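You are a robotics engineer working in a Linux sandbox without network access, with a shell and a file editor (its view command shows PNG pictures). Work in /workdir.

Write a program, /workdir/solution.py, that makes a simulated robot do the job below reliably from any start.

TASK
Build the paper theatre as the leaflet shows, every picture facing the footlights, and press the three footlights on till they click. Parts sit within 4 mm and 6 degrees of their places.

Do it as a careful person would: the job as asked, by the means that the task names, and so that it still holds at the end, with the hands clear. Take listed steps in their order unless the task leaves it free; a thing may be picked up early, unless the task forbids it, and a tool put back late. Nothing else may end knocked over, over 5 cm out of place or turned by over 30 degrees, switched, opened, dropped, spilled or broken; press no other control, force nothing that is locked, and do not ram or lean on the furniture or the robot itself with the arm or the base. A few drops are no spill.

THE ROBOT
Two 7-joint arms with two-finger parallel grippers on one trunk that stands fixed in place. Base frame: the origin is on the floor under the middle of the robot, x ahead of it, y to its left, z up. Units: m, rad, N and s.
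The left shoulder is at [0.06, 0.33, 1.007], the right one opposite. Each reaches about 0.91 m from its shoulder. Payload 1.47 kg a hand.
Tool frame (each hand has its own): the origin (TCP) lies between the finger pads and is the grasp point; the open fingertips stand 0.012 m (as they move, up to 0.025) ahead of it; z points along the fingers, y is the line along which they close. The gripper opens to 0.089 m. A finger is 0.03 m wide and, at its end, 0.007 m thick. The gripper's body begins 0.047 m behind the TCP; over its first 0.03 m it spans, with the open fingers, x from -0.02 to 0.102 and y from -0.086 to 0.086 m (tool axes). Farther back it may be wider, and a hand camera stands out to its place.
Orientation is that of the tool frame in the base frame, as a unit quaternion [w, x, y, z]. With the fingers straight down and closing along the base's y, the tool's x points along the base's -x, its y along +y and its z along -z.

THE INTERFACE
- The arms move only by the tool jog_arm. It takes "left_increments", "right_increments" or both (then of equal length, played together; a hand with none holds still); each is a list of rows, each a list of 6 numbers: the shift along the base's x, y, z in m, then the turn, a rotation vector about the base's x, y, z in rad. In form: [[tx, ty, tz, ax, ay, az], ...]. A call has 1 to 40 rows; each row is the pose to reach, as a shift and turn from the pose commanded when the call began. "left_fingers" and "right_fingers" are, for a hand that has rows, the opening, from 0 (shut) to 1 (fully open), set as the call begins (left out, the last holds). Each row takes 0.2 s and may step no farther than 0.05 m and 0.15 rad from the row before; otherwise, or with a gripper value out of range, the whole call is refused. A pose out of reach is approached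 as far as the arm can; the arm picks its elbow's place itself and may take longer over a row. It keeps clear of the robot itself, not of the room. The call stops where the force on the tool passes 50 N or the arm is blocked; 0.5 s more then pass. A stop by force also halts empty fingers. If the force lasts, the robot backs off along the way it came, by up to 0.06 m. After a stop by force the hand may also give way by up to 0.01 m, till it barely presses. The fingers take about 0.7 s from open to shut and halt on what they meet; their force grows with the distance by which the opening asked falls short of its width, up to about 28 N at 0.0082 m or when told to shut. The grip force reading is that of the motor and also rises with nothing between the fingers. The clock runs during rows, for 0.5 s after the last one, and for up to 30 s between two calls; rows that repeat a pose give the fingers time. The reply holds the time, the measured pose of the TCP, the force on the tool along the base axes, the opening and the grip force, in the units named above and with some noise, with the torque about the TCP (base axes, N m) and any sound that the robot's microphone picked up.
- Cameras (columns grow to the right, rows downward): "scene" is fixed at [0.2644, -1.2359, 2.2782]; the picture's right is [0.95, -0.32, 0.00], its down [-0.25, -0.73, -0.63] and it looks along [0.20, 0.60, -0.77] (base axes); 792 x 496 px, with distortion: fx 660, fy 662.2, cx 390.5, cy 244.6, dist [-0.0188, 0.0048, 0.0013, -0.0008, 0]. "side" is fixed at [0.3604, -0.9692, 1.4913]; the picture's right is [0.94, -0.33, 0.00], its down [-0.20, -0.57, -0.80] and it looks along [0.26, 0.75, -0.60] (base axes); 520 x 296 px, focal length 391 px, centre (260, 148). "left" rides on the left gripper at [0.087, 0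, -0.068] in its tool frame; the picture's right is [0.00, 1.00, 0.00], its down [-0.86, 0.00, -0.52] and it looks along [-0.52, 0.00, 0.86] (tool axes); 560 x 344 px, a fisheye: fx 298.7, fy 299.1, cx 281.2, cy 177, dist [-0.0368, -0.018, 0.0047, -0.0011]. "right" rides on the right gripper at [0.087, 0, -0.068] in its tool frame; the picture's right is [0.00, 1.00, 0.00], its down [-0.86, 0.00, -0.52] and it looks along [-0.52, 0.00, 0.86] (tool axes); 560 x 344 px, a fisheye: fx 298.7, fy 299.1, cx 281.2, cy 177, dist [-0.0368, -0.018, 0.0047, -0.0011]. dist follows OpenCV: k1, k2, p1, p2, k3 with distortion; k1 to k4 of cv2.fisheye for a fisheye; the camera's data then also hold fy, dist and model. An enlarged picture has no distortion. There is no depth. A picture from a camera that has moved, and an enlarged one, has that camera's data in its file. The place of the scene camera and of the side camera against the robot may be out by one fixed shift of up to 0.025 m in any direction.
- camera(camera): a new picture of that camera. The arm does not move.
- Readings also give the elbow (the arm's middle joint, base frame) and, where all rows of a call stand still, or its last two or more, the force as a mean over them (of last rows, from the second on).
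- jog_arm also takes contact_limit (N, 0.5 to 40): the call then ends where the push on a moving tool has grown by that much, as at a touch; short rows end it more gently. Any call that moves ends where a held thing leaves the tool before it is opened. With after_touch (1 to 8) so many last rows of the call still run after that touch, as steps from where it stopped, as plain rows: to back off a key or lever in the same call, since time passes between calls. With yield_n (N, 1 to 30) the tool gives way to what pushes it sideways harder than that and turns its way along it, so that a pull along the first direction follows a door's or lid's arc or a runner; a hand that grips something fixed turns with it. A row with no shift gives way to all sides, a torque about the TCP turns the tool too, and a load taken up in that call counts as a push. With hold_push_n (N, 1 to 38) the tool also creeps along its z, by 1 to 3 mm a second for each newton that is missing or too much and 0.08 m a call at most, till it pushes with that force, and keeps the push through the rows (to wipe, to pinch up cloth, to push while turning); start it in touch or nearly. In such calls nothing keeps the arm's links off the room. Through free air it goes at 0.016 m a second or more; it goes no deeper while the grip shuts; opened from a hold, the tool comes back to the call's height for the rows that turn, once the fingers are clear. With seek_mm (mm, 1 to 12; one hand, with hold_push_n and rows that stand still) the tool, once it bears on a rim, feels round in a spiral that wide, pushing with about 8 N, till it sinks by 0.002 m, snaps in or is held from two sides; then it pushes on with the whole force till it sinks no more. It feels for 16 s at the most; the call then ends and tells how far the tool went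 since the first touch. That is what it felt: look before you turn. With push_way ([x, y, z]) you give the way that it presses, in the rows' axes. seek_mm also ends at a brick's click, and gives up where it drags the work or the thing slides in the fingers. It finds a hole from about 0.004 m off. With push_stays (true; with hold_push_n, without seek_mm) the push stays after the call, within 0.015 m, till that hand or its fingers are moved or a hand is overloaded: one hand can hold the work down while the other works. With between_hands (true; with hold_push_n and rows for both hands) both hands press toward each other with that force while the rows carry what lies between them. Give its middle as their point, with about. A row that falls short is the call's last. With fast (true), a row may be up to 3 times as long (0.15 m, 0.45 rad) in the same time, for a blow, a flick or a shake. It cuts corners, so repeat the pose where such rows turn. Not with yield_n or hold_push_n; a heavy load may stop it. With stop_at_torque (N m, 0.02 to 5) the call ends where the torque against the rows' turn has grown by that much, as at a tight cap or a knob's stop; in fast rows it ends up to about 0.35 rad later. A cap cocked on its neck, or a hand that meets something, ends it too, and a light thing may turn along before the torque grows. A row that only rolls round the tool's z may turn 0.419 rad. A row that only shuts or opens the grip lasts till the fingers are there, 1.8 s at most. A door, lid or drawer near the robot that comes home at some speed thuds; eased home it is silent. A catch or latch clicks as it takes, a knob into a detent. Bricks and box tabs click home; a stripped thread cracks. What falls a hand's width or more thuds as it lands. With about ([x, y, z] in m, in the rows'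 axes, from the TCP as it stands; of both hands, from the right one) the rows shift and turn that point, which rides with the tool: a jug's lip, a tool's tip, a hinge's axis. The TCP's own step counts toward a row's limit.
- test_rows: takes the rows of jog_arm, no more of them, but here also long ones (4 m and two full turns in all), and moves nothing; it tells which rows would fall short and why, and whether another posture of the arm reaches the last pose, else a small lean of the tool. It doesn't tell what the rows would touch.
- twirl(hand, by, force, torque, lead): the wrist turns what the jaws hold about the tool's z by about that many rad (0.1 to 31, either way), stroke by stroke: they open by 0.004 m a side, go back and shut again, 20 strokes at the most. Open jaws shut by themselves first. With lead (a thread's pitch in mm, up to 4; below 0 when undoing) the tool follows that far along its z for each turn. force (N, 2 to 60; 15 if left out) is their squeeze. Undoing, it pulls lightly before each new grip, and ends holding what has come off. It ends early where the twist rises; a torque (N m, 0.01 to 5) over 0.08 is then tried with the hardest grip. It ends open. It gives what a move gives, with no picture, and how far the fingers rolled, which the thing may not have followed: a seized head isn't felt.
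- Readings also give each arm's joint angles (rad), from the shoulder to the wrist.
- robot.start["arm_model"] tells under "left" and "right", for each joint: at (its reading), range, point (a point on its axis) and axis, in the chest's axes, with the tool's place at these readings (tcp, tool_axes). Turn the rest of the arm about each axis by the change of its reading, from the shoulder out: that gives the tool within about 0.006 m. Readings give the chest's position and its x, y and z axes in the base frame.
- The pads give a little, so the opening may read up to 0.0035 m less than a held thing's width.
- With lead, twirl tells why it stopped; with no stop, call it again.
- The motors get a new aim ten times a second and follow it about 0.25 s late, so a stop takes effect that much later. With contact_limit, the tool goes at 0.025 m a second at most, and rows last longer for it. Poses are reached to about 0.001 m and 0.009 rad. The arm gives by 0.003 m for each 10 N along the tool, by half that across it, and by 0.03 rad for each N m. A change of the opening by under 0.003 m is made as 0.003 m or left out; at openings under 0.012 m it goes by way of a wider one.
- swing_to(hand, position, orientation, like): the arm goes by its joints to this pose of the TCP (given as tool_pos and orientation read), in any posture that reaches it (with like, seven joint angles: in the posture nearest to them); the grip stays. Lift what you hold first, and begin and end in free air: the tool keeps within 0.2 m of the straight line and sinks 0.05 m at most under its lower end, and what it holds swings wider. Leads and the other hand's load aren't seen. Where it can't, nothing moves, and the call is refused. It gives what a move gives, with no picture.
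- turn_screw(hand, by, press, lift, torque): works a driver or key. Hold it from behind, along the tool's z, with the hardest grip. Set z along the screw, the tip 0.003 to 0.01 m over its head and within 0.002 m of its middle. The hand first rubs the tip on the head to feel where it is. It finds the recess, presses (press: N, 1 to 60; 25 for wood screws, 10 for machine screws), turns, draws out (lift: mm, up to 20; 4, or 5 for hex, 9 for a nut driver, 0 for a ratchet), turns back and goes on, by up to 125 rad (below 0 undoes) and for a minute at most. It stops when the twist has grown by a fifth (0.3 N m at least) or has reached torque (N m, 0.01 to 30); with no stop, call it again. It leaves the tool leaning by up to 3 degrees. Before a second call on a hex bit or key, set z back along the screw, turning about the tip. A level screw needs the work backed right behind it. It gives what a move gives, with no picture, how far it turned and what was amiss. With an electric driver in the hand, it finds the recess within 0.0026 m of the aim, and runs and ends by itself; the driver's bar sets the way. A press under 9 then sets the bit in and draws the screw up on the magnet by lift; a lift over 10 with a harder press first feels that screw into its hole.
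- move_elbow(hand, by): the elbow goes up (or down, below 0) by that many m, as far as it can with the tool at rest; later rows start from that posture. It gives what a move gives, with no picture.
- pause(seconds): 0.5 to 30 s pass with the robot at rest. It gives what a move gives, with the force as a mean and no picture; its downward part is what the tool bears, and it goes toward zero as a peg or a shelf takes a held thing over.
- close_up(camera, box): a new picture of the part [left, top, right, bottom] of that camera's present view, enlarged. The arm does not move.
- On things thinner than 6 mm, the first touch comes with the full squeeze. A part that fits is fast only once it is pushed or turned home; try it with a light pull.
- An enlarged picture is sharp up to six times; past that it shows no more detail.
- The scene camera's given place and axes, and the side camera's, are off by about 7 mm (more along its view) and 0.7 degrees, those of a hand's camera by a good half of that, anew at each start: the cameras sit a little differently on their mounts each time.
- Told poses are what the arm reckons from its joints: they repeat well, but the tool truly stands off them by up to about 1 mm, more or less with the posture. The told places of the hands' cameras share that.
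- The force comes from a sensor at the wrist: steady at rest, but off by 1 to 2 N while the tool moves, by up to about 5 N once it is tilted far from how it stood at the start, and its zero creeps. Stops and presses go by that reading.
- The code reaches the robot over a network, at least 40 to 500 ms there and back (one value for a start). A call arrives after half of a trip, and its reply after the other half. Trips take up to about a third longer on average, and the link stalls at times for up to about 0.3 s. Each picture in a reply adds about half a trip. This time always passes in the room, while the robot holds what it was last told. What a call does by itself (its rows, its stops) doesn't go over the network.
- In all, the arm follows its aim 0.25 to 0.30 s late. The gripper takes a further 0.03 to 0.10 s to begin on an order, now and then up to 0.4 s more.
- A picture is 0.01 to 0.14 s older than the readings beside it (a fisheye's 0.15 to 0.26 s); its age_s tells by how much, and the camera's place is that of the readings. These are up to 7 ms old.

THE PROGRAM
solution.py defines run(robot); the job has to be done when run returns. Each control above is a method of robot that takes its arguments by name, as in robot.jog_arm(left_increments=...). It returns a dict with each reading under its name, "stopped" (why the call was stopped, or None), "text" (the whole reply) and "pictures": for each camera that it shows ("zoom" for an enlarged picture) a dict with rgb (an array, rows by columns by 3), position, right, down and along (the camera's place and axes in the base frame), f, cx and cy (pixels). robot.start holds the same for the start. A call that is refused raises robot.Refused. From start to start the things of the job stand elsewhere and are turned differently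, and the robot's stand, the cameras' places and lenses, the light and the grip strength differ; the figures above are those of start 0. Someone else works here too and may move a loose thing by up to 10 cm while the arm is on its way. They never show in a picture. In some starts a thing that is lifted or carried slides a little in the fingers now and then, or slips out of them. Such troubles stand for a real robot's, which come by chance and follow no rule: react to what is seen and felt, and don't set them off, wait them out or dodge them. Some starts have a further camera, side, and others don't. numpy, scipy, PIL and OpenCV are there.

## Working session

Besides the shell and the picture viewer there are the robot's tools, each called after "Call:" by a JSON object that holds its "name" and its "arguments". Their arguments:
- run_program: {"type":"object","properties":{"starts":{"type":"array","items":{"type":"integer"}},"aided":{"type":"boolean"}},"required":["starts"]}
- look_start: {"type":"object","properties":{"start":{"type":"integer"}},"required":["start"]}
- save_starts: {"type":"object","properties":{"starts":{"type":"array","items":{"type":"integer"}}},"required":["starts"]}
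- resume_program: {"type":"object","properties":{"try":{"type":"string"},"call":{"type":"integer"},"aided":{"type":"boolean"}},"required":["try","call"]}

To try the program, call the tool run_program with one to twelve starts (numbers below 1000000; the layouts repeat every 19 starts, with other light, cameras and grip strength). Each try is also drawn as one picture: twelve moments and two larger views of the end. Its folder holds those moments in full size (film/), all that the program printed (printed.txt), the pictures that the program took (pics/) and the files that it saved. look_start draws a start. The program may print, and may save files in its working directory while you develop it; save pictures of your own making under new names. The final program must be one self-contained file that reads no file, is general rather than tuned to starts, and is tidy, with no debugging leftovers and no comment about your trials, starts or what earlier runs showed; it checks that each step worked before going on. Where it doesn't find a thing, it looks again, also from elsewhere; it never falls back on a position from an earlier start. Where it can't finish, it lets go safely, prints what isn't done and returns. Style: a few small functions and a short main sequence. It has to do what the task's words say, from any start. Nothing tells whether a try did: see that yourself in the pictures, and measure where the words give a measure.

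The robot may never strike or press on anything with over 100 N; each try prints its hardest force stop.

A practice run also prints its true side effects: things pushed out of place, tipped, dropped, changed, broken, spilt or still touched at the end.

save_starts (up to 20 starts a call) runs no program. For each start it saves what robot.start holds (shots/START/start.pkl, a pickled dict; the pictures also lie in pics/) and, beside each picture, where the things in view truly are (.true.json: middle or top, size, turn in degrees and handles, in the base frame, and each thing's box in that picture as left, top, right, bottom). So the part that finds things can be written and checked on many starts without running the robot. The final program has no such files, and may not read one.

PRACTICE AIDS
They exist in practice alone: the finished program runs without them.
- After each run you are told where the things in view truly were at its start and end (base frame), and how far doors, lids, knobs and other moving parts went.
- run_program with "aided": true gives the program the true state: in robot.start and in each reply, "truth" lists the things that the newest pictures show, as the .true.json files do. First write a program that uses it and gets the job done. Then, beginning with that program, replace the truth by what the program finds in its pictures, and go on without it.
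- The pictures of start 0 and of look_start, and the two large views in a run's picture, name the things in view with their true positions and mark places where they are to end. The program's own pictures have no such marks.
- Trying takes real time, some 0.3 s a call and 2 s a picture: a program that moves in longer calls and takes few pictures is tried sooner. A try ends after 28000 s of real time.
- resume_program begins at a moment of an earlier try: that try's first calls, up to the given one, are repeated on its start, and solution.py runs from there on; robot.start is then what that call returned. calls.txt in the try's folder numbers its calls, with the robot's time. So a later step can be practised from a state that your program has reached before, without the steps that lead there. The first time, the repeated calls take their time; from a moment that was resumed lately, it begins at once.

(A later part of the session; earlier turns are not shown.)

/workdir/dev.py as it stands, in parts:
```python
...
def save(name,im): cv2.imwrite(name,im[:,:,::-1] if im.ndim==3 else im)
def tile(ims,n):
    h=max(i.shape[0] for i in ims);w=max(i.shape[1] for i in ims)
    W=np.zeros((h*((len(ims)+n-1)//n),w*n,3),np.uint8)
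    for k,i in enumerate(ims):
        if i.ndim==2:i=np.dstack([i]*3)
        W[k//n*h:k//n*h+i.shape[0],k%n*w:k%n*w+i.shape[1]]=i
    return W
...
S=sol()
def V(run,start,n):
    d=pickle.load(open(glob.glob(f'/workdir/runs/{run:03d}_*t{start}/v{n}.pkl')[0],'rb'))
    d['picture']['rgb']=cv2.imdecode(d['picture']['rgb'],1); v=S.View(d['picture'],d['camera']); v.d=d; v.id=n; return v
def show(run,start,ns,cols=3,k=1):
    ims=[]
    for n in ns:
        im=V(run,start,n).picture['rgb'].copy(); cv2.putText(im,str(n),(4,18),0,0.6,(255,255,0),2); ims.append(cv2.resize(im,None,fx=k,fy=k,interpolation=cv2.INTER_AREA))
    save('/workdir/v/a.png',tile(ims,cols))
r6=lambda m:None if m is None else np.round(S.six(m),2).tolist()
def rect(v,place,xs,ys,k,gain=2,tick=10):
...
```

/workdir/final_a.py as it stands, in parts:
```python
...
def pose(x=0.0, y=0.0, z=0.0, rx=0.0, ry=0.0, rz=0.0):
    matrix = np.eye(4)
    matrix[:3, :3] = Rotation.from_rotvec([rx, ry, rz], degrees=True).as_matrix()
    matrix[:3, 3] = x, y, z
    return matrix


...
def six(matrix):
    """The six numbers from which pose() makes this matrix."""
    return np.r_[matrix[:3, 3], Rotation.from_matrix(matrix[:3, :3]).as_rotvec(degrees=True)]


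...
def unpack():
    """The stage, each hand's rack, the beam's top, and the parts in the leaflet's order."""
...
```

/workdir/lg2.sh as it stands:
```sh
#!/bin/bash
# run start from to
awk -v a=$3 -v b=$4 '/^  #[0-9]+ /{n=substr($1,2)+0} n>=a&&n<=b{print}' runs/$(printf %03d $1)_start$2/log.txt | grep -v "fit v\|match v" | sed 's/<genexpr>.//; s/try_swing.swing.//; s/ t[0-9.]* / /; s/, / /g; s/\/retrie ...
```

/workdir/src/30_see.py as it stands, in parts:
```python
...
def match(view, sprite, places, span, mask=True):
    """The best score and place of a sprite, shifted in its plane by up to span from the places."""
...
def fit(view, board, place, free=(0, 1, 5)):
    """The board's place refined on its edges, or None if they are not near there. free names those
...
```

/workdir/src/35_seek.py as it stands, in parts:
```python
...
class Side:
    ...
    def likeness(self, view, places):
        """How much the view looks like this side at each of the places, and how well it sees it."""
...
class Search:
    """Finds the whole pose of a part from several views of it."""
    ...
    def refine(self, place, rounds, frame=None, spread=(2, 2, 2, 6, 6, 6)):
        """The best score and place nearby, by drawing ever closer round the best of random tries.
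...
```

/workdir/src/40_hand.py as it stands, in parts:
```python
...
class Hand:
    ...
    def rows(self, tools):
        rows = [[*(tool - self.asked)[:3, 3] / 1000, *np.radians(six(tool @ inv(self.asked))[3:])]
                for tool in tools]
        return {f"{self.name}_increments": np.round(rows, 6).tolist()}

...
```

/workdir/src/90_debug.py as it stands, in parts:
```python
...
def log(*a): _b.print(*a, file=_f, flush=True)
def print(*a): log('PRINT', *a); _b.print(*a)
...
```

View /workdir/v/a.png

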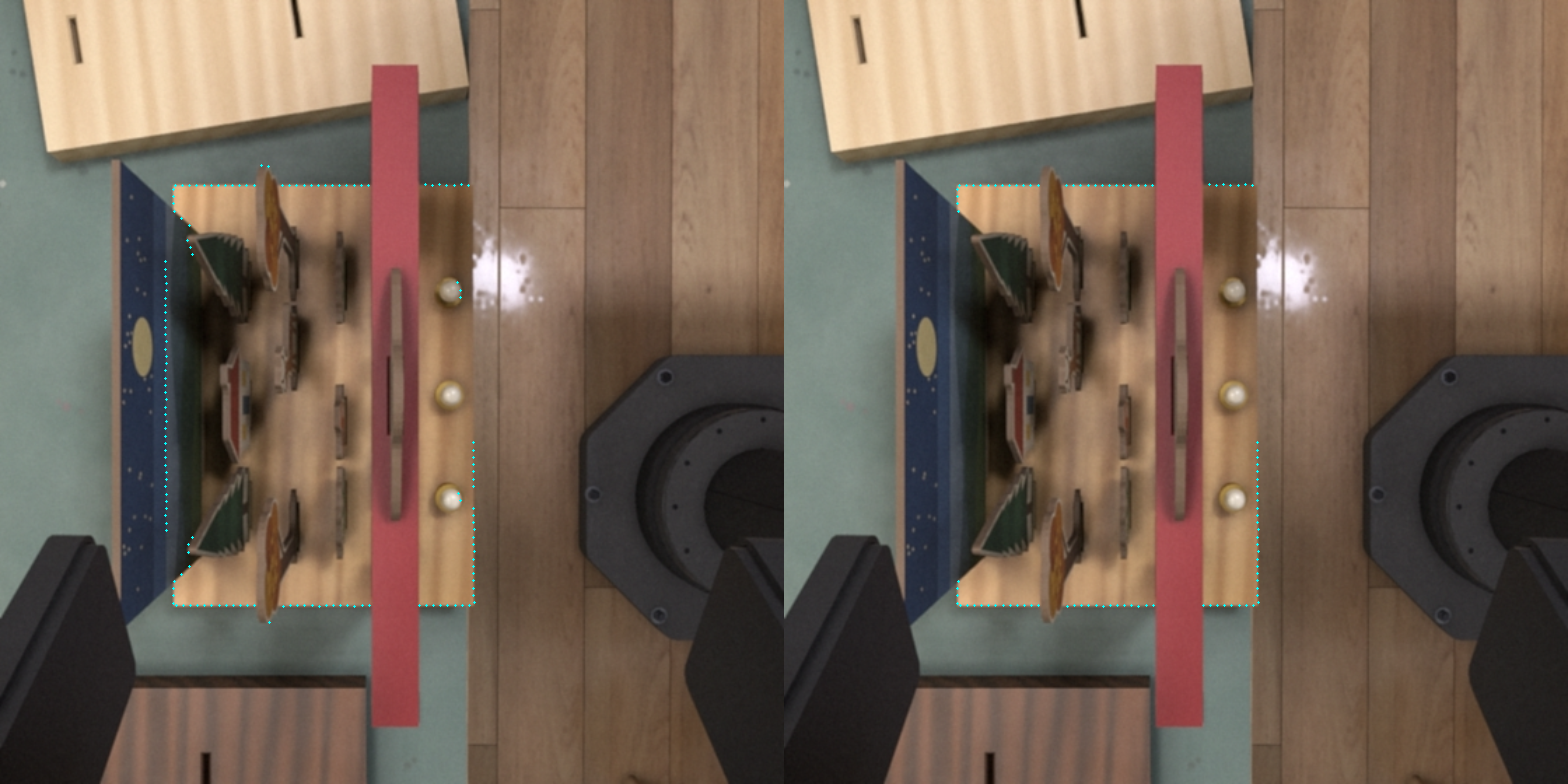

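```bash
cd /workdir && cat > q6.py <<'E'
from dev import *
import re,sys,collections
res=collections.defaultdict(list)
for d in sorted(glob.glob('runs/%03d_*'%int(sys.argv[1]))):
    run=int(sys.argv[1]); start=int(d.split('start')[1])
    st,racks,beam,parts=S.unpack(); full=st.outline.copy(); less=full[(full[:,1]<81)|(np.abs(full[:,0])>100)]
    k=-1; rows=[]
    for l in open(d+'/log.txt'):
        if l.startswith('====='):
            if k>=0: st.holes.pop(parts[k].slot,None)
            k+=1
        m=re.match(r'   fit v(\d+) stage from (\[.*?\])',l)
        if m and k>=1:
            v=V(run,start,int(m[1])); p=S.pose(*eval(m[2])); out=[]
            for o in (full,less):
                st.outline=o
                out.append(S.fit(v,st,p,(0,1,2,5) if 'front' in v.d['who'] else (0,1,5)))
            rows.append((v.id,v.d['who'].split('/')[0],parts[k].name,p,out))
    med=S.pose(*np.median([S.six(r[3]) for r in rows],0))
    for n,who,name,p,out in rows:
        e=[None if o is None else np.round(S.six(np.linalg.inv(med)@o)[[0,1,2,5]],1) for o in out]
        res[who].append(e)
        if any(x is None or np.abs(x).max()>2.2 for x in e): print(start,n,who,name,*e)
for who,es in res.items():
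    print(who,len(es),[(sum(e[i] is None for e in es),np.std([e[i] for e in es if e[i] is not None],0).round(2)) for i in (0,1)])
E
time python3 q6.py 62
```

```text
103 80 see_held beam None None
225 88 see_held beam [ 0.5 -0.2  0.   0. ] None
231 33 front_view left pine [ 0.8 -1.6 -2.3  0. ] [ 0.8 -1.6 -2.3  0. ]
231 34 front_view left pine [ 1.  -1.6 -2.3  0. ] [ 1.  -1.6 -2.3  0. ]
231 41 front_view deer [ 1.1 -1.7 -2.6  0. ] [ 1.1 -1.7 -2.6  0. ]
231 42 front_view deer [ 1.2 -1.6 -2.6  0. ] [ 1.2 -1.6 -2.7  0. ]
231 45 front_view right oak [ 0.6 -1.1 -2.6  0. ] [ 0.6 -1.1 -2.6  0. ]
231 46 front_view right oak [ 0.7 -1.2 -2.6  0. ] [ 0.7 -1.2 -2.6  0. ]
231 53 front_view fox [ 0.6 -1.3 -2.7  0. ] [ 0.6 -1.3 -2.7  0. ]
231 54 front_view fox [ 0.9 -1.2 -2.6  0. ] [ 0.9 -1.2 -2.6  0. ]
231 82 see_held beam [ 1.4 -0.1  0.   0.1] None
231 125 see_portal right footlight [0.2 2.5 0.  0.2] [0.2 2.5 0.  0.2]
247 88 see_held beam [-0.2 -4.9  0.  -0.3] [-0.2 -4.9  0.  -0.3]
247 94 see_held crest [-0.1 -8.3  0.  -0.1] [-0.1 -0.2  0.  -0. ]
247 110 see_portal right footlight [ 0.3  3.5  0.  -0. ] [ 0.3 -0.5  0.  -0. ]
247 111 see_portal right footlight [0.2 2.5 0.  0. ] [ 0.2 -0.6  0.  -0. ]
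247 112 see_portal right footlight [ 0.3  3.1  0.  -0. ] [ 0.3 -0.6  0.   0. ]
247 113 see_portal right footlight [ 0.1  2.7  0.  -0. ] [ 0.1 -0.9  0.  -0. ]
258 89 see_held beam None None
262 82 see_held beam None None
265 82 see_held beam [ 0.4 -3.9  0.   0.2] [ 0.4 -3.9  0.   0.2]
see_held 187 [(3, array([0.46, 0.84, 0.  , 0.06])), (5, array([0.45, 0.59, 0.  , 0.06]))]
front_view 365 [(0, array([0.46, 0.56, 0.71, 0.06])), (0, array([0.46, 0.56, 0.71, 0.06]))]
see_portal 51 [(0, array([0.43, 1.  , 0.  , 0.06])), (0, array([0.42, 0.63, 0.  , 0.06]))]
still_there 18 [(0, array([0.68, 0.5 , 0.  , 0.12])), (0, array([0.68, 0.5 , 0.  , 0.12]))]
real	0m53.343s
user	0m51.998s
sys	0m0.540s
```

```bash
cd /workdir && ./lg2.sh 62 229 556 735 | grep -v "insert/put\|^IN\|survey" | cut -c1-170; grep -n "LEAN" runs/062_start229/log.txt
```

```text
  #556 view 109 r front_view/see_held/put (560 560)
HELD hare 0.78 [2.0 0.0 -1.0 0.0 -0.6 -0.0]
  #559 l fingers/leave/put n2 at [561.2 -153.1 820.4] e [-0.3 0.0 0.1 -0.1 0.0 -0.1] F [0.0 -0.6 0.0] gap 7.9 0.1 
  #560 l leave/put n5 at [561.0 -152.9 848.9] e [-0.2 0.1 0.5 0.0 0.0 0.0] F [0.3 -0.6 -0.2] gap 7.9 0.1 
  #561 l leave/put n14 at [595.5 46.9 954.1] e [-0.4 -0.2 -0.1 -0.0 -0.0 -0.1] F [0.3 -0.9 -0.2] gap 7.9 0.0 
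  #562 view 110 r front_view/check_seated/put (560 560)
SEATED hare 0.77 [-0.0 0.0 0.51 -0.0 -1.2 0.0]
===== left pillar 562
  #563 r aim/watch/pick n2 at [427.6 -233.7 967.4] e [0.4 -0.2 0.2 -0.1 0.1 -0.2] F [-0.6 -0.1 -2.1] gap 0.0 22.5 
  #564 l pick n5 at [710.4 146.7 953.3] e [-0.2 0.4 -0.0 0.0 -0.0 0.4] F [0.3 -0.6 -0.2] gap 59.9 0.0 
  #565 view 111 l still_there/pick (560 560)
  #566 l fingers/grasp/pick n2 at [710.2 146.5 953.2] e [-0.4 0.1 -0.1 0.0 -0.0 0.3] F [0.0 -0.5 -0.4] gap 36.0 0.0 
  #567 l grasp/pick n2 at [711.1 146.2 929.9] e [0.0 0.2 -0.9 -0.0 0.1 -0.1] F [0.3 -0.2 0.0] gap 36.0 0.0 
  #568 l grasp/pick n2 at [711.2 146.3 890.7] e [0.1 0.3 -0.1 -0.0 -0.0 -0.1] F [0.4 -0.6 -0.3] gap 36.0 0.0 
GRIP left pillar [-0.19 0.14 -0.14 0.01 -0.03 -0.07]
  #569 l fingers/shut/grasp/pick n2 at [711.1 146.3 890.7] e [-0.0 0.2 -0.1 -0.0 0.1 -0.1] F [0.2 -0.4 -0.1] gap 2.9 25.3 
  #570 l pick n5 at [710.8 146.2 909.1] e [-0.2 -0.1 0.4 0.0 -0.0 -0.1] F [0.6 -0.8 -0.1] gap 2.9 24.8 
  #571 l pick n5 at [706.2 146.7 1075.4] e [-0.5 -0.5 0.2 0.2 -0.3 0.1] F [0.3 -0.4 -0.3] gap 2.9 25.4 
  #572 l put n9 at [554.5 -35.3 1076.0] e [-0.1 0.2 0.7 -0.2 -0.0 0.3] F [0.3 -0.5 -0.2] gap 2.9 25.7 
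  #573 l put n5 at [554.5 -35.8 934.8] e [-0.1 -0.3 -0.5 -0.1 0.0 0.1] F [0.0 -0.5 -0.4] gap 2.9 25.2 
  #575 view 112 l see_held/put (560 560)
OWN left pillar [597.12 -134.45 770.22 0.0 0.0 -89.5]
  #576 view 113 r front_view/see_held/put (560 560)
HELD left pillar 0.86 [0.01 0.0 0.01 -0.0 0.6 0.0]
  #579 l fingers/leave/put n2 at [560.4 -34.4 901.5] e [0.1 -0.3 0.1 0.1 0.0 -0.0] F [0.2 -0.3 -0.2] gap 7.9 0.1 
  #580 l leave/put n5 at [560.3 -34.0 939.7] e [-0.1 0.5 0.2 0.0 0.0 0.0] F [0.4 -0.4 -0.2] gap 7.9 0.3 
  #581 l leave/put n7 at [595.5 42.0 952.9] e [-0.1 -0.3 -0.4 0.2 0.0 -0.0] F [0.2 -0.7 -0.1] gap 7.9 0.0 
  #582 view 114 r front_view/check_seated/put (560 560)
SEATED left pillar 0.86 [0.0 0.0 0.5 -0.0 0.4 -0.0]
===== right pillar 582
  #583 l aim/watch/pick n17 at [427.4 7.1 967.0] e [0.4 0.1 -0.2 0.2 0.0 -0.1] F [0.0 -1.2 0.1] gap 0.0 22.7 
  #584 r pick n17 at [744.0 -324.7 955.0] e [-0.0 -0.4 0.2 0.0 -0.2 0.1] F [-0.4 -0.1 -0.7] gap 60.5 0.0 
  #585 view 115 r still_there/pick (560 560)
  #586 r fingers/grasp/pick n2 at [744.0 -324.6 954.7] e [-0.0 -0.2 -0.2 0.0 -0.1 0.1] F [-0.4 -0.1 -0.7] gap 36.4 0.0 
  #587 r grasp/pick n2 at [743.5 -323.3 931.8] e [-0.6 0.8 -0.1 0.0 -0.2 0.1] F [-0.3 -0.1 -0.5] gap 36.4 0.1 
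  #588 r grasp/pick n2 at [743.7 -323.4 892.1] e [-0.4 0.7 0.2 0.0 -0.2 0.1] F [-0.1 -0.1 -0.5] gap 36.4 0.0 
GRIP right pillar [-0.72 0.02 0.2 0.16 -0.01 0.05]
  #589 r fingers/shut/grasp/pick n2 at [743.7 -323.4 892.0] e [-0.3 0.5 0.0 0.0 -0.1 0.0] F [-0.4 -0.1 -0.5] gap 2.9 25.1 
  #590 r pick n5 at [743.9 -323.4 909.9] e [0.1 -0.0 -0.1 0.0 -0.2 0.1] F [-0.2 -0.2 -0.8] gap 2.9 25.0 
  #591 r pick n5 at [728.4 -324.4 1075.7] e [0.3 -0.2 -0.1 0.0 0.1 0.1] F [-0.3 -0.1 -1.4] gap 2.9 24.9 
  #592 r put n9 at [555.9 -226.4 1076.6] e [-0.0 -0.6 -0.2 -0.1 -0.1 -0.1] F [-0.2 -0.1 -0.8] gap 2.9 25.3 
  #593 r put n5 at [555.4 -225.7 936.8] e [-0.5 0.1 -0.0 -0.1 -0.1 -0.1] F [-0.3 -0.1 -0.8] gap 2.9 24.8 
  #595 view 116 r see_held/put (560 560)
OWN right pillar [596.86 -134.55 770.22 0.0 0.0 -89.48]
  #596 view 117 l front_view/see_held/put (560 560)
HELD right pillar 0.83 [-0.0 0.0 -0.49 0.0 -0.6 0.0]
  #599 r fingers/leave/put n2 at [561.9 -227.5 903.8] e [0.1 -0.2 0.4 0.3 0.1 -0.1] F [-0.3 -0.1 -0.7] gap 7.9 0.0 
  #600 r leave/put n5 at [562.0 -227.5 941.5] e [0.0 0.2 -0.3 -0.0 0.0 -0.0] F [-0.4 -0.4 -0.7] gap 7.9 0.1 
  #601 r leave/put n7 at [598.4 -302.9 954.6] e [0.0 0.0 -0.7 0.3 0.1 -0.1] F [-0.4 -0.1 -0.6] gap 7.9 0.1 
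  #602 view 118 l front_view/check_seated/put (560 560)
SEATED right pillar 0.84 [-0.5 0.0 0.5 0.0 -0.4 0.0]
===== beam 602
  #603 l aim/watch/pick n2 at [427.1 7.1 967.1] e [0.4 0.1 -0.1 0.2 0.1 0.0] F [0.1 -0.8 0.1] gap 0.0 22.2 
LEAN [np.float64(0.0) np.float64(-0.25)]
  #604 r aim/guesses/find/prepare/pick n17 at [579.9 -346.2 1073.0] e [-0.1 0.1 -0.3 -0.2 -0.1 0.0] F [-0.3 -0.1 -0.3] gap 88.7 0.0 
  #605 view 119 r guesses/find/prepare/pick (344 560)
  #606 r aim/find/prepare/pick n17 at [684.0 -435.6 1026.1] e [0.5 0.5 -0.0 -0.2 0.0 0.3] F [-1.2 -0.6 -1.0] gap 88.7 0.0 
  #607 view 120 r find/prepare/pick (560 560)
  #608 r pick n9 at [692.5 -398.5 955.3] e [-0.2 -0.4 0.5 -0.0 0.2 -0.1] F [-0.2 -0.3 -0.5] gap 59.6 0.1 
  #609 view 121 r still_there/pick (560 560)
  #610 r fingers/grasp/pick n2 at [692.4 -398.5 955.1] e [-0.2 -0.3 0.1 0.1 0.2 -0.1] F [-0.2 -0.3 -0.6] gap 34.7 0.1 
  #611 r grasp/pick n5 at [691.7 -397.8 819.2] e [-0.4 0.2 -0.7 0.2 0.0 -0.1] F [-0.2 -0.3 -0.5] gap 34.7 0.0 
  #612 r grasp/pick n2 at [691.9 -398.1 788.8] e [-0.2 -0.1 -0.1 0.2 0.0 -0.1] F [-0.3 -0.2 -0.6] gap 34.7 0.0 
GRIP beam [-0.03 -0.25 -0.1 0.01 0.16 -0.07]
  #613 r fingers/shut/grasp/pick n2 at [691.9 -398.1 788.9] e [-0.2 -0.1 0.0 0.1 0.0 -0.1] F [-0.3 -0.2 -0.5] gap 16.0 28.0 
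  #614 r pick n5 at [692.4 -398.0 801.9] e [0.5 0.1 -0.0 0.0 0.0 0.0] F [-0.3 -0.1 -1.2] gap 16.0 28.3 
  #615 r pick n5 at [691.6 -397.5 966.3] e [-0.5 0.5 -2.5 0.2 0.0 -0.1] F [-0.5 -0.3 -0.9] gap 0.0 22.9 stopped in row 5 (
     TEXT stopped in row 5 (right hand): the held thing left the tool; the commanded pose is now the measured one
PRINT Trouble with the beam: stopped in row 5 (right hand): the held thing left the tool; the commanded pose is now the measured one
  #616 r hands_up/take_stock n9 at [691.4 -397.1 1070.5] e [-0.2 0.4 0.3 -0.1 -0.1 -0.0] F [-0.2 -0.2 -0.7] gap 0.0 22.4 
  #617 l hands_up/take_stock n9 at [427.7 6.7 1070.0] e [0.6 -0.4 -0.2 -0.0 0.0 0.0] F [-0.5 -1.0 -0.4] gap 0.0 23.1 
  #618 swing r park/hands_up/take_stock 
  #619 swing l park/hands_up/take_stock 
  #620 r aim/guesses/find/take_stock n9 at [545.5 -350.1 1053.9] e [0.2 0.4 0.6 0.3 0.1 -0.2] F [-0.4 -0.2 -0.7] gap 88.7 0.0 
  #621 view 122 r guesses/find/take_stock (344 560)
  #622 r aim/find/take_stock n17 at [654.8 -443.0 1006.3] e [-0.2 -0.4 0.2 0.1 -0.0 -0.2] F [-1.0 -0.8 -0.8] gap 88.7 0.0 
  #623 view 123 r find/take_stock (560 560)
  #624 r aim/take_stock n17 at [490.9 -106.4 995.1] e [-0.3 -0.2 0.2 -0.1 -0.1 -0.2] F [-0.3 -0.4 -0.8] gap 88.7 0.0 
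  #625 view 124 r still_there/take_stock (560 560)
  #626 swing r park/take_stock 
NOTE seek 0.12 [125 126 127 128 129 130] [ 673. -367.  768.  -75.   65.  -61.]
NOTE seek 0.26 [131 132 133 134 135 136] [ 677. -389.  767.  -73.   62.  -63.]
NOTE seek 0.03 [137 138 139 140 141 142] [ 667. -169.  834.  -60.   68.  -65.]
NOTE seek 0.02 [143 144 145 146 147 148] [ 682. -199.  837.  -74.   75.  -48.]
  #703 swing r take/take_up 
NOTE take right [ -2. -21.  10. -90.  -0.   0.] 20 down -1.0
  #705 r take/take_up n3 at [686.3 -384.8 954.3] e [0.0 0.4 -0.9 0.2 0.0 -0.2] F [-0.1 -0.2 -1.1] gap 32.0 0.1 
  #706 r take/take_up n5 at [686.3 -385.2 810.8] e [0.0 -0.0 0.3 0.1 -0.1 -0.2] F [-0.1 -0.4 -0.6] gap 32.0 0.0 
  #707 r take/take_up n17 at [686.6 -385.6 787.9] e [0.3 -0.4 0.4 0.1 -0.1 -0.2] F [-0.1 -0.3 -0.8] gap 32.0 0.1 
  #708 r fingers/shut/take/take_up n2 at [686.6 -385.6 788.1] e [0.2 -0.3 0.5 0.1 -0.1 -0.1] F [-0.2 -0.3 -0.5] gap 20.0 28.1 
  #709 r take/take_up n9 at [686.9 -385.3 809.9] e [0.3 0.3 -0.2 0.0 0.0 0.0] F [-0.2 -0.3 -1.2] gap 20.0 27.5 
  #710 r take/take_up n9 at [686.6 -385.0 990.9] e [-0.3 0.3 0.7 0.0 0.0 0.0] F [0.1 -0.3 -1.1] gap 20.0 28.4 
  #711 swing r meet/hand_over 
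  #712 swing l meet/hand_over 
NOTE over left [-34.   0.  -8.   0.   0. 180.] z [ 0.4  0.6 -0.7] [ 0.4 -0.8 -0.4]
  #713 l hand_over n3 at [609.6 33.0 1127.0] e [-0.7 0.3 -1.0 -0.1 -0.1 -0.2] F [-0.2 -0.7 0.3] gap 52.0 0.0 
  #714 l hand_over n17 at [626.2 0.5 1110.1] e [0.2 0.2 -0.5 -0.1 -0.1 -0.2] F [-0.1 -1.1 0.5] gap 52.0 0.0 
NOTE met [-0.13 -0.59 0.13] 52.0
  #715 l fingers/shut/hand_over n2 at [626.2 0.6 1110.2] e [0.1 0.3 -0.3 -0.1 -0.1 -0.0] F [0.0 -1.2 0.4] gap 16.0 28.0 
  #716 r fingers/hand_over n2 at [598.3 -30.0 1098.2] e [0.5 -0.2 -0.5 0.0 -0.0 -0.0] F [-1.5 -0.8 -2.1] gap 32.0 0.1 
  #717 r hand_over n9 at [552.2 -93.6 1175.4] e [0.1 -0.2 0.1 0.0 -0.0 -0.0] F [-1.4 -0.9 -2.2] gap 32.0 0.1 
  #718 swing r park/hand_over 
  #719 swing l meet/hand_over 
  #720 swing r meet/hand_over 
NOTE over right [  0.   0.  30.   0. 180.   0.] z [-0.  -1.   0.1] [ 0.   1.  -0.1]
  #721 r hand_over n3 at [624.7 -38.9 1113.8] e [-0.6 0.7 0.8 0.4 -0.0 -0.1] F [-2.1 -1.6 0.7] gap 52.0 0.1 
  #722 r hand_over n17 at [627.7 0.4 1111.4] e [0.6 0.1 0.4 0.4 -0.0 -0.1] F [-1.9 -1.6 0.5] gap 52.0 0.0 
NOTE met [0.73 0.03 0.12] 52
  #723 r fingers/shut/hand_over n2 at [628.0 0.1 1111.0] e [0.7 -0.2 -0.1 0.2 0.1 -0.1] F [-0.5 -1.6 0.5] gap 16.0 28.2 
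  #724 l fingers/hand_over n2 at [656.6 37.2 1127.0] e [-0.4 -0.5 -0.9 -0.0 0.0 0.0] F [0.3 -1.0 -0.1] gap 28.4 0.1 
  #725 l hand_over n9 at [660.9 147.1 1120.9] e [-0.6 0.2 -0.3 -0.0 0.0 0.0] F [-0.2 -0.3 -0.1] gap 28.4 0.0 
  #726 swing l park/hand_over 
  #727 swing r retrieve 
  #728 l aim/watch n17 at [426.4 5.2 967.4] e [-0.0 -1.6 0.2 -0.1 -0.0 -0.2] F [-0.1 -1.3 -0.2] gap 0.0 20.6 
  #729 r put n5 at [554.5 -134.8 968.0] e [-0.1 0.3 -0.8 -0.1 -0.2 0.4] F [0.0 -0.5 -0.8] gap 16.0 27.9 
  #730 r put n2 at [554.9 -134.6 951.7] e [0.3 0.5 -0.1 -0.1 -0.2 0.3] F [-0.2 -0.3 -1.1] gap 16.0 28.0 
  #732 view 149 r see_held/put (560 560)
OWN beam [596.83 -134.62 770.22 0.0 0.0 -89.44]
  #733 view 150 l front_view/see_held/put (560 560)
HELD beam 0.41 [10.5 0.0 1.0 -0.0 0.0 -0.0]
812:LEAN [np.float64(0.0), np.float64(-0.25)]
```

```bash
cd /workdir && grep -n "view 15[0-9]" runs/062_start229/log.txt | cut -c1-80; python3 -c "
from dev import *
show(62,229,[131,133,135,150,153,155],3,0.93)"; cat src/35_seek.py
```

```text
938:  #733 view 150 l front_view/see_held/put (560, 560)
982:  #760 view 151 l still_there/take_stock (560, 560)
1013:  #785 view 152 r see_held/put (560, 560)
1016:  #786 view 153 l front_view/see_held/put (560, 560)
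1055:  #810 view 154 r see_held/put (560, 560)
1058:  #811 view 155 l front_view/see_held/put (560, 560)
1102:  #838 view 156 l still_there/take_stock (560, 560)
1109:  #845 view 157 r see_held/put (560, 560)
1112:  #846 view 158 l front_view/see_held/put (560, 560)
1151:  #870 view 159 r see_held/put (560, 560)
# --------------------------------------------------------------------- seeing a part that lies anyhow

CELL = 2  # the step at which a part's sides are compared with pictures


def soften(rgb):
    """A picture's features and the strength of its edges, blurred so that a near miss still counts."""
    rise = np.hypot(*np.gradient(np.log(rgb + 20), axis=(0, 1))).max(2)
    return cv2.GaussianBlur(np.dstack([features(rgb), rise ** 2 / (rise ** 2 + 0.04 ** 2)]), (0, 0), 1.6)


class SoftView:
    """A softened view that knows how far off the other parts are, which may hide the one sought."""

    def __init__(self, view, others):
        self.view, self.eye, self.soft = view, view.camera[:3, 3], soften(view.rgb)
        self.depth = np.full(view.rgb.shape[:2], 1e4, np.float32)
        pixels = view.pixels(others).round().astype(int)[:, ::-1].clip(0, np.subtract(self.depth.shape, 1))
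        np.minimum.at(self.depth, tuple(pixels.T), norm(others - self.eye, axis=1))
        self.depth = cv2.morphologyEx(self.depth, cv2.MORPH_OPEN, np.ones((9, 9)))

    def at(self, points):
        """What is seen toward each point of a grid, and whether the point itself is in sight."""
        pixels = self.view.pixels(points).astype(np.float32)
        seen = cv2.remap(self.soft, pixels, None, cv2.INTER_LINEAR, borderMode=cv2.BORDER_REPLICATE)
        return seen, cv2.remap(self.depth, pixels, None, cv2.INTER_NEAREST) > norm(points - self.eye, axis=2)


class Side:
    """One side of a part, as it would look in a softened picture. A printed side is told by its
    print; a blank one by its outline and its even colour."""

    def __init__(self, shapes, plane):
        self.blank = len({colour for colour, _ in shapes} - {"slot"}) == 1
        self.weights = np.float32((0, 0, 0.5, 1) if self.blank else (1.5, 1.5, 1, 0.3))
        sprite = Sprite(shapes, CELL / 4, plane, border=2.5)
        self.frame = plane @ pose(*(sprite.low + sprite.high) / 2)
        self.grid, inside = sprite.grid()[::4, ::4], np.uint8(sprite.mask)
        self.mask = (cv2.dilate(inside, np.ones((5, 5))) if self.blank else inside)[::4, ::4] > 0
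        self.some = self.mask & (np.random.default_rng(0).random(self.mask.shape) < 1000 / self.mask.sum())
        self.core = cv2.erode(inside, np.ones((11, 11)))[::4, ::4][self.some] > 0
        if not self.blank:
            sprite.rgb[~sprite.mask] = COLOURS["grey"]
        self.look = soften(cv2.GaussianBlur(sprite.rgb, (0, 0), 0.7))[::4, ::4]

    def likeness(self, view, places):
        """How much the view looks like this side at each of the places, and how well it sees it."""
        points = self.grid[self.some] @ places[:, :3, :3].swapaxes(1, 2) + places[:, None, :3, 3]
        seen, shown = view.at(points)
        look, share = self.look[self.some], np.float32(shown / (shown.sum(1, keepdims=True) + 1e-3))
        if self.blank:
            stains = norm((seen - look)[..., :2] - (0.02, -0.04), axis=2) * share
            off_colour = 0.08 + 3 * np.maximum(0, stains[:, self.core].sum(1) / self.core.mean() - 0.04)
        else:
            off_colour = np.maximum(0, norm((share[:, None] @ (seen - look))[:, 0, :2], axis=1) - 0.15)
        seen, look = ((each - share[:, None] @ each) * self.weights for each in (seen, look))
        products = seen * look, seen ** 2, look ** 2
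        both, spread, own = ((share[:, None] @ each).sum((1, 2)) for each in products)
        eye = (inv(places @ self.frame) @ (*view.eye, 1))[:, :3]
        squarely = np.clip(eye[:, 2] / norm(eye, axis=1) - 0.2, 0, 0.5)
        return both / np.sqrt((spread + 0.01) * (own + 0.001)) - off_colour, squarely * shown.mean(1) ** 1.5

    def sightings(self, view, near):
        """For each way that this side may be turned: its best score in the view, and the two places
        of the part that look like this from the camera. Their distance from it is left open."""
        size = 160
        screen = pose(*near, *turn_between((0, 0, 1), view.eye - near))
        y, x = CELL * (np.mgrid[:size, :size] - size // 2)
        spots = apply(screen, np.dstack([x, y, 0 * x]))
        seen = np.moveaxis(view.at(spots)[0] * self.weights, 2, 0)
        seen = rfft2([*seen, (seen ** 2).sum(0)])
        tilts = [(0, 0), *[(a, 38) for a in range(0, 180, 45)], *[(a, 58) for a in range(0, 180, 30)]]
        for axis, tilt in tilts:
            for spin in np.arange(0, 360, 420 / max(self.mask.shape)):
                twins = [pose(rz=axis) @ pose(rx=angle) @ pose(rz=spin) for angle in (tilt, -tilt)]
                corner = apply(twins[0] @ inv(self.frame), self.grid[0, 0])[:2]
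                warp = np.c_[twins[0][:2, :2], corner / CELL + size // 2], (size, size)
                mask = cv2.warpAffine(np.float32(self.mask), *warp).round()
                look = cv2.warpAffine(self.look * self.weights, *warp)
                look = np.moveaxis(look - look[mask > 0].mean(0), 2, 0) * mask
                *sums, squares = irfft2(seen * rfft2(mask).conj())
                spread = np.sqrt(squares - np.square(sums).sum(0) / mask.sum() + 0.01 * mask.sum())
                scores = irfft2((seen[:4] * rfft2(look).conj()).sum(0)) / spread / norm(look)
                _, score, _, at = cv2.minMaxLoc(fftshift(scores))
                there = turned(screen, view.eye, turn_between(near - view.eye, spots[at[::-1]] - view.eye))
                yield score, there[:3, 3], [there @ twin @ inv(self.frame) for twin in twins]


class Search:
    """Finds the whole pose of a part from several views of it."""

    def __init__(self, part, views, others):
        self.part, self.views = part, [SoftView(view, others) for view in views]
        self.sides = [Side(*side) for side in part.sides()]
        self.random = np.random.default_rng(0)

    def scores(self, places):
        total, weights = np.zeros(len(places)), 0.12
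        for view in self.views:
            for side in self.sides:
                if (inv(places @ side.frame) @ (*view.eye, 1))[:, 2].max() > 30:
                    score, weight = side.likeness(view, places)
                    total, weights = total + score * weight, weights + weight
        return total / weights

    def best(self, places):
        return places[self.scores(np.array(places)).argmax()]

    def refine(self, place, rounds, frame=None, spread=(2, 2, 2, 6, 6, 6)):
        """The best score and place nearby, by drawing ever closer round the best of random tries.
        They spread along and about the axes of a frame, given in the part's own."""
        frame = pose(*self.part.middle) if frame is None else frame
        mean, scatter = np.zeros(6), np.diag(np.square(spread))
        for _ in range(rounds):
            steps = np.vstack([mean, self.random.multivariate_normal(mean, scatter, 35)])
            places = place @ frame @ poses(steps) @ inv(frame)
            scores = self.scores(places)
            best = np.argsort(-scores)[:7]
            scatter = 0.6 * scatter + 0.4 * (steps[best] - mean).T @ (steps[best] - mean) / len(best)
            mean = steps[best].mean(0)
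        return scores[best[0]], places[best[0]]

    def guesses(self, view, near):
        """Rough places from one view, each at the distance that suits all views best."""
        for side in self.sides[:2]:
            spots = []
            for _, spot, twins in sorted(side.sightings(view, near), key=lambda each: -each[0]):
                if len(spots) < 8 and sum(norm(spot - other) < 20 for other in spots) < 2:
                    spots.append(spot)
                    ray = spot - view.eye
                    shifts = [ray * (near[2] + z - spot[2]) / ray[2] for z in range(-32, 80, 2)]
                    for place in twins:
                        yield self.best([pose(*shift) @ place for shift in shifts])

    def around(self, near, possible):
        """The best score and place near a point, of those places that are possible."""
        def best_of(places, rounds, count):
            found = [self.refine(place, rounds) for place in places]
            found.sort(key=lambda each: -each[0] - possible(each[1]))
            return [place for _, place in found[:count]]

        places = [place for view in self.views for place in self.guesses(view, near)]
        places = best_of(best_of(places, 4, 20), 8, 3)
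        place, = best_of([place @ pose(k * self.part.period) for place in places for k in (-1, 0, 1)], 14, 1)
        return self.scores(place[None])[0] * possible(place), place
```

View /workdir/v/a.png

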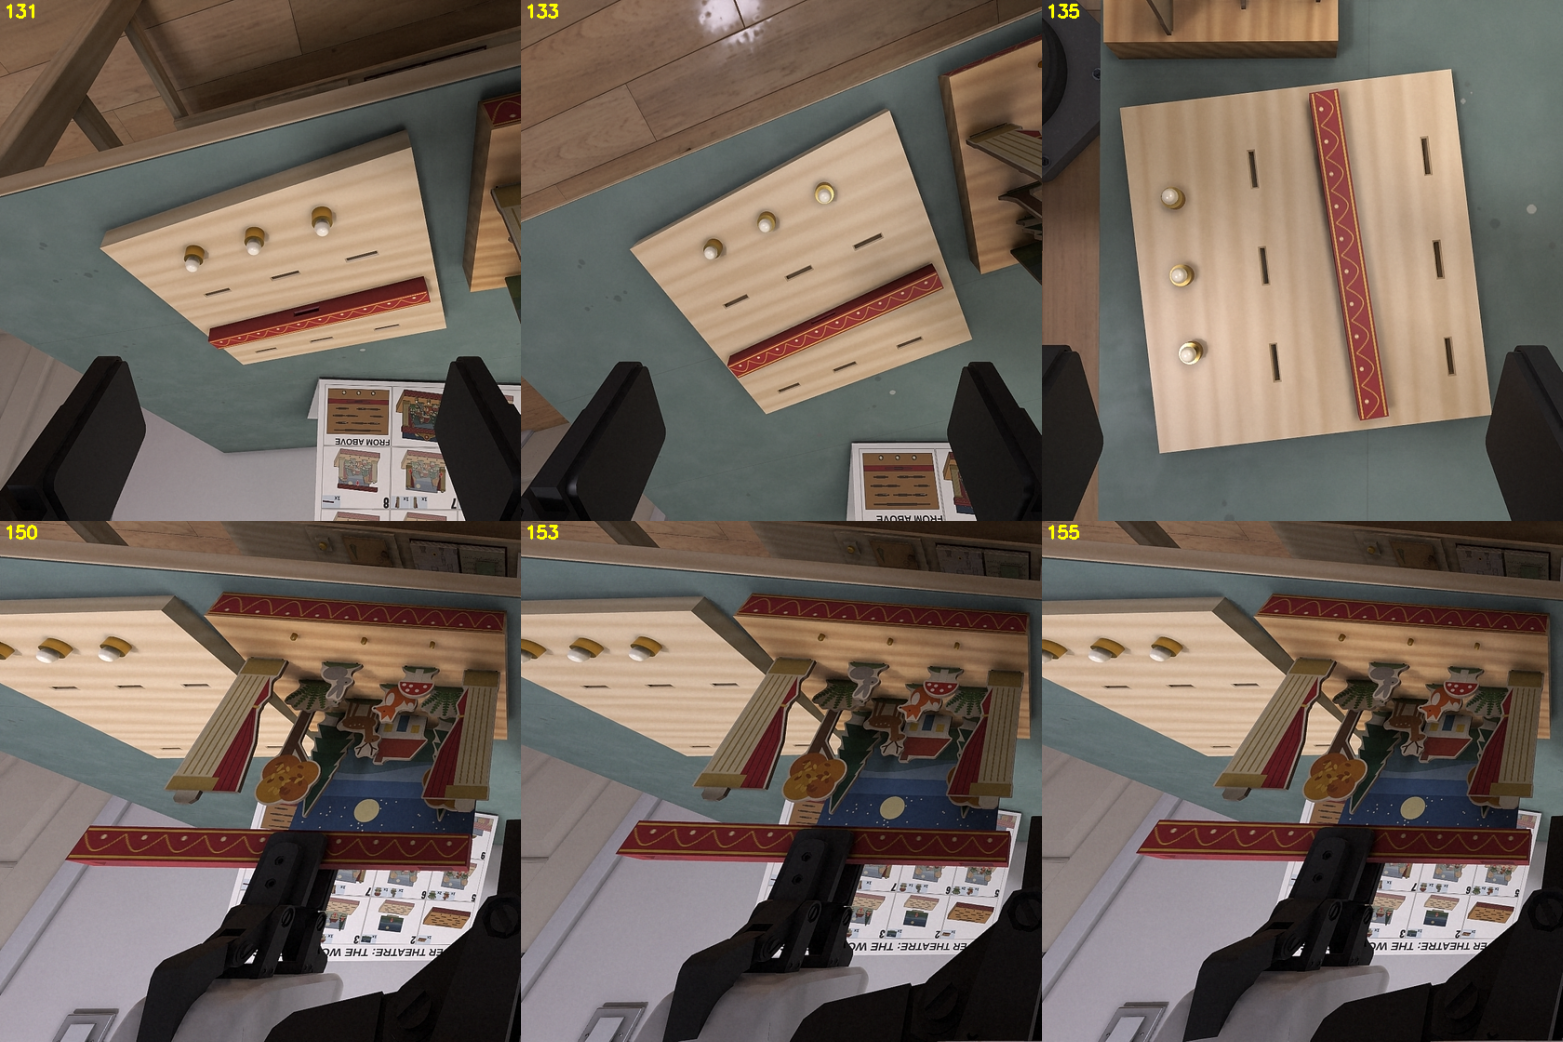

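```bash
cd /workdir && sed -n 1,22p src/20_art.py; sed -n 52,94p src/20_art.py; cat q3.py | head -40; cat > q7.py <<'E'
from dev import *
import time
st,racks,beamb,parts=S.unpack(); beam=parts[14]
views=[V(62,229,n) for n in range(131,137)]
others=np.array([[600,-100,800.]])
se=S.Search(beam,views,others)
p=S.pose(677,-389,767,-73,62,-63)
out=[]
for name,q in (('same',p),('flip+',p@S.pose(11.3,0,20,ry=180)),('flip-',p@S.pose(-11.3,0,20,ry=180))):
    s,q=se.refine(q,20); print(name,round(s,3),r6(q)); out.append((s,q))
    for v in se.views: print('   ',v.view.id,[tuple(np.round(np.ravel(sd.likeness(v,q[None])),2).tolist()) for sd in se.sides])
q=max(out,key=lambda e:e[0])[1]
a=rect(views[4],q@beam.sprite.plane,(-120,120),(-5,25),6,1.2)
b=cv2.resize(beam.sprite.rgb[::-1].astype(np.uint8),None,fx=3,fy=3,interpolation=cv2.INTER_LINEAR)
b=cv2.copyMakeBorder(b,30,30,36,36,cv2.BORDER_CONSTANT)
save('v/a.png',tile([a,b,rect(views[2],q@beam.sprite.plane,(-120,120),(-5,25),6,1.2)],1))
E
python3 q7.py
```

```text
# ----------------------------------------------------------------------------------------- the kit

LONG_SLOTS = [(0, 68), (0, 95)]  # the backdrop's, in the stage and in the rack
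FINGERTIP = 24.6  # how far the shut fingers reach beyond the tool's origin

COLOURS = dict(card=(172, 158, 132), leaf=(70, 92, 46), fir=(38, 68, 46), bark=(86, 54, 34),
               rust=(146, 78, 30), gold=(156, 118, 42), red=(126, 34, 36), blue=(56, 76, 104),
               grey=(116, 110, 106), night=(32, 42, 76), hill=(52, 72, 70), white=(215, 210, 200),
               table=(100, 125, 113), beech=(212, 160, 98), walnut=(104, 76, 66),
               birch=(226, 202, 160), slot=(50, 32, 18))

# Each picture is a list of "colour x,z x,z ..." shapes, painted in turn; the first is the outline.
# Two pairs are an ellipse (middle, radii). A "*" adds the mirror image of the points before it.
PICTURES = {
    "backdrop": """night 88,0 88,124 *; blue 88,0 88,84 *; hill 88,0 88,50 *; fir 88,0 88,33 *;
        card 19.5,98 12,12""",
    "pine": """card 20,0 17,9 22,16 19,26 20,33 17,43 18,49 14,64 11,77 1,114 *; bark 3,5 3,20 *;
        leaf 19,0 14,5 5,7 *; fir 3,18 21,17 13,33 19,33 12,49 17,49 10,63 13,63 8,76 10,76 0,112 *""",
    "oak": """card -20,0 21,0 19,6 1,11 -1,17 -1,52 13,71 22,74 27,84 22,107 12,112 -5,113 -16,109
        -20,99 -22,80 -20,71 -14,66 -13,14; bark -16,4 -12,17 -13,68 -3,68 -3,60 8,73 12,73 -3,53
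        -3,17 1,6; leaf 19,0 14,5 5,7 *; rust -6,80 15,13; gold -5,99 14,13; rust 13,85 13,12;
        rust 11,100 11,10""",
        self.cell, self.plane, self.weights = cell, plane, np.float32(weights)
        corners = np.vstack([points for _, points in shapes])
        self.low, self.high = corners.min(0) - border, corners.max(0) + border
        self.size = np.ceil((self.high - self.low) / cell).astype(int)
        canvas = np.full((*4 * self.size[::-1], 4), (*COLOURS["slot"], 0), np.uint8)
        for colour, points in shapes:
            pixels = np.round(((points - self.low) * 4 / cell - 0.5) * 16).astype(np.int32)
            cv2.fillPoly(canvas, [pixels], COLOURS[colour] + (255,), shift=4)
        small = cv2.resize(canvas, tuple(self.size), interpolation=cv2.INTER_AREA)
        self.rgb, self.mask = small[..., :3].astype(np.float32), small[..., 3] == 255

    def grid(self, margin=0):
        """The middles of the cells in the thing's frame, with so many more cells all round."""
        x, y = np.meshgrid(*[np.arange(-margin, n + margin) + 0.5 for n in self.size])
        return apply(self.plane, self.cell * np.dstack([x, y, 0 * x]) + (*self.low, 0))


def shapes_of(text, mirrored=False):
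    shapes = []
    for shape in text.split(";"):
        colour, *words = shape.split()
        points = np.array([word.split(",") for word in words if word != "*"], float)
        if words[-1] == "*":
            points = np.vstack([points, points[::-1] * (-1, 1)])
        elif len(points) == 2:
            angles = np.radians(np.arange(0, 360, 15))
            points = points[0] + points[1] * np.c_[np.cos(angles), np.sin(angles)]
        shapes.append((colour, points * (-1 if mirrored else 1, 1)))
    return shapes


def rectangle(x, y, width, depth):
    return (x, y) + np.array([(-1, -1), (1, -1), (1, 1), (-1, 1)]) * (width / 2, depth / 2)


def edges_of(corners, z, spacing=4):
    """Points along a level outline, each followed by the direction to the left of the outline."""
    rows = []
    for a, b in zip(corners, np.roll(corners, -1, 0)):
        count = int(norm(b - a) / spacing) + 1
        x, y = unit(b - a)
        rows += [(*a + (b - a) * (i + 0.5) / count, z, -y, x, 0) for i in range(count)]
    return np.array(rows)
from q1 import *
def load(run,start,name,n=0):
    c=[c for c in seeks(run) if c['start']==start and c['name']==name and c['n']==n][0]
    job,part,views,near,t=case(dict(c,call=c['ck']))
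    for l in open(f'/workdir/runs/{run:03d}_start{start}/log.txt'):
        m=re.match(r'   fit v(\d+) (.*) from (\[.*\]) moved (\[.*\])',l)
        if m and int(m[1])<c['views'][0] and abs(eval(m[4])[2])<1e-6:
            for b in (job.stage,*job.racks.values()):
                if b.name==m[2]: b.place=pose(*eval(m[3]))@pose(*eval(m[4]))
    part.home=part.spot; part.lay(pose(*c['found']))
    return job,part,views,t,c
def sheet(run,cs,ks=(0,2,4,5),size=300):
    ims=[]
    for a in cs:
        job,part,views,t,c=load(run,*a); print(a,'err',None if t is None else np.round(apply(part.place,part.mid)-t,1),'slope',np.degrees(np.arccos(abs(part.place[2,1]))).round())
        ims+=[np.clip(draw(views[k],part,part.place,size,max(50,0.5*norm(part.sprite.high-part.sprite.low)))*1.25,0,255).astype(np.uint8) for k in ks]
    save('v/a.png',tile(ims,len(ks)))
same 0.251 [676.4, -388.61, 767.54, -74.29, 63.29, -62.1]
    131 [(0.26, 0.3), (-1.08, 0.0), (0.03, 0.5), (-0.05, 0.0)]
    132 [(0.31, 0.32), (-0.77, 0.0), (-0.07, 0.34), (-0.21, 0.0)]
    133 [(0.4, 0.5), (-0.86, 0.0), (-0.14, 0.32), (-0.55, 0.0)]
    134 [(0.55, 0.5), (-0.84, 0.0), (-0.81, 0.0), (-0.18, 0.0)]
    135 [(0.49, 0.5), (-0.97, 0.0), (-0.65, 0.0), (-0.06, 0.0)]
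    136 [(0.34, 0.5), (-0.61, 0.04), (-0.79, 0.0), (-0.42, 0.0)]
flip+ 0.44 [697.52, -396.46, 767.57, -64.41, -75.55, 76.24]
    131 [(0.36, 0.3), (0.29, 0.5), (-1.07, 0.0), (0.05, 0.0)]
    132 [(0.39, 0.31), (0.14, 0.32), (-0.74, 0.0), (-0.22, 0.0)]
    133 [(0.55, 0.5), (0.05, 0.31), (-0.76, 0.0), (-0.57, 0.0)]
    134 [(0.77, 0.5), (-0.79, 0.0), (-0.89, 0.0), (-0.15, 0.0)]
    135 [(0.74, 0.5), (-0.59, 0.0), (-0.93, 0.0), (-0.04, 0.0)]
    136 [(0.58, 0.5), (-0.98, 0.0), (-0.56, 0.05), (-0.42, 0.0)]
flip- 0.219 [693.88, -374.78, 767.05, -63.58, -74.56, 76.86]
    131 [(0.2, 0.29), (-0.04, 0.5), (-1.05, 0.0), (-0.22, 0.0)]
    132 [(0.37, 0.32), (-0.09, 0.36), (-0.71, 0.0), (-0.27, 0.0)]
    133 [(0.35, 0.5), (-0.25, 0.33), (-0.73, 0.0), (-0.68, 0.0)]
    134 [(0.56, 0.5), (-0.75, 0.0), (-1.03, 0.0), (-0.29, 0.0)]
    135 [(0.45, 0.5), (-0.62, 0.0), (-1.0, 0.0), (-0.21, 0.0)]
    136 [(0.34, 0.5), (-0.9, 0.0), (-0.67, 0.04), (-0.54, 0.0)]
```

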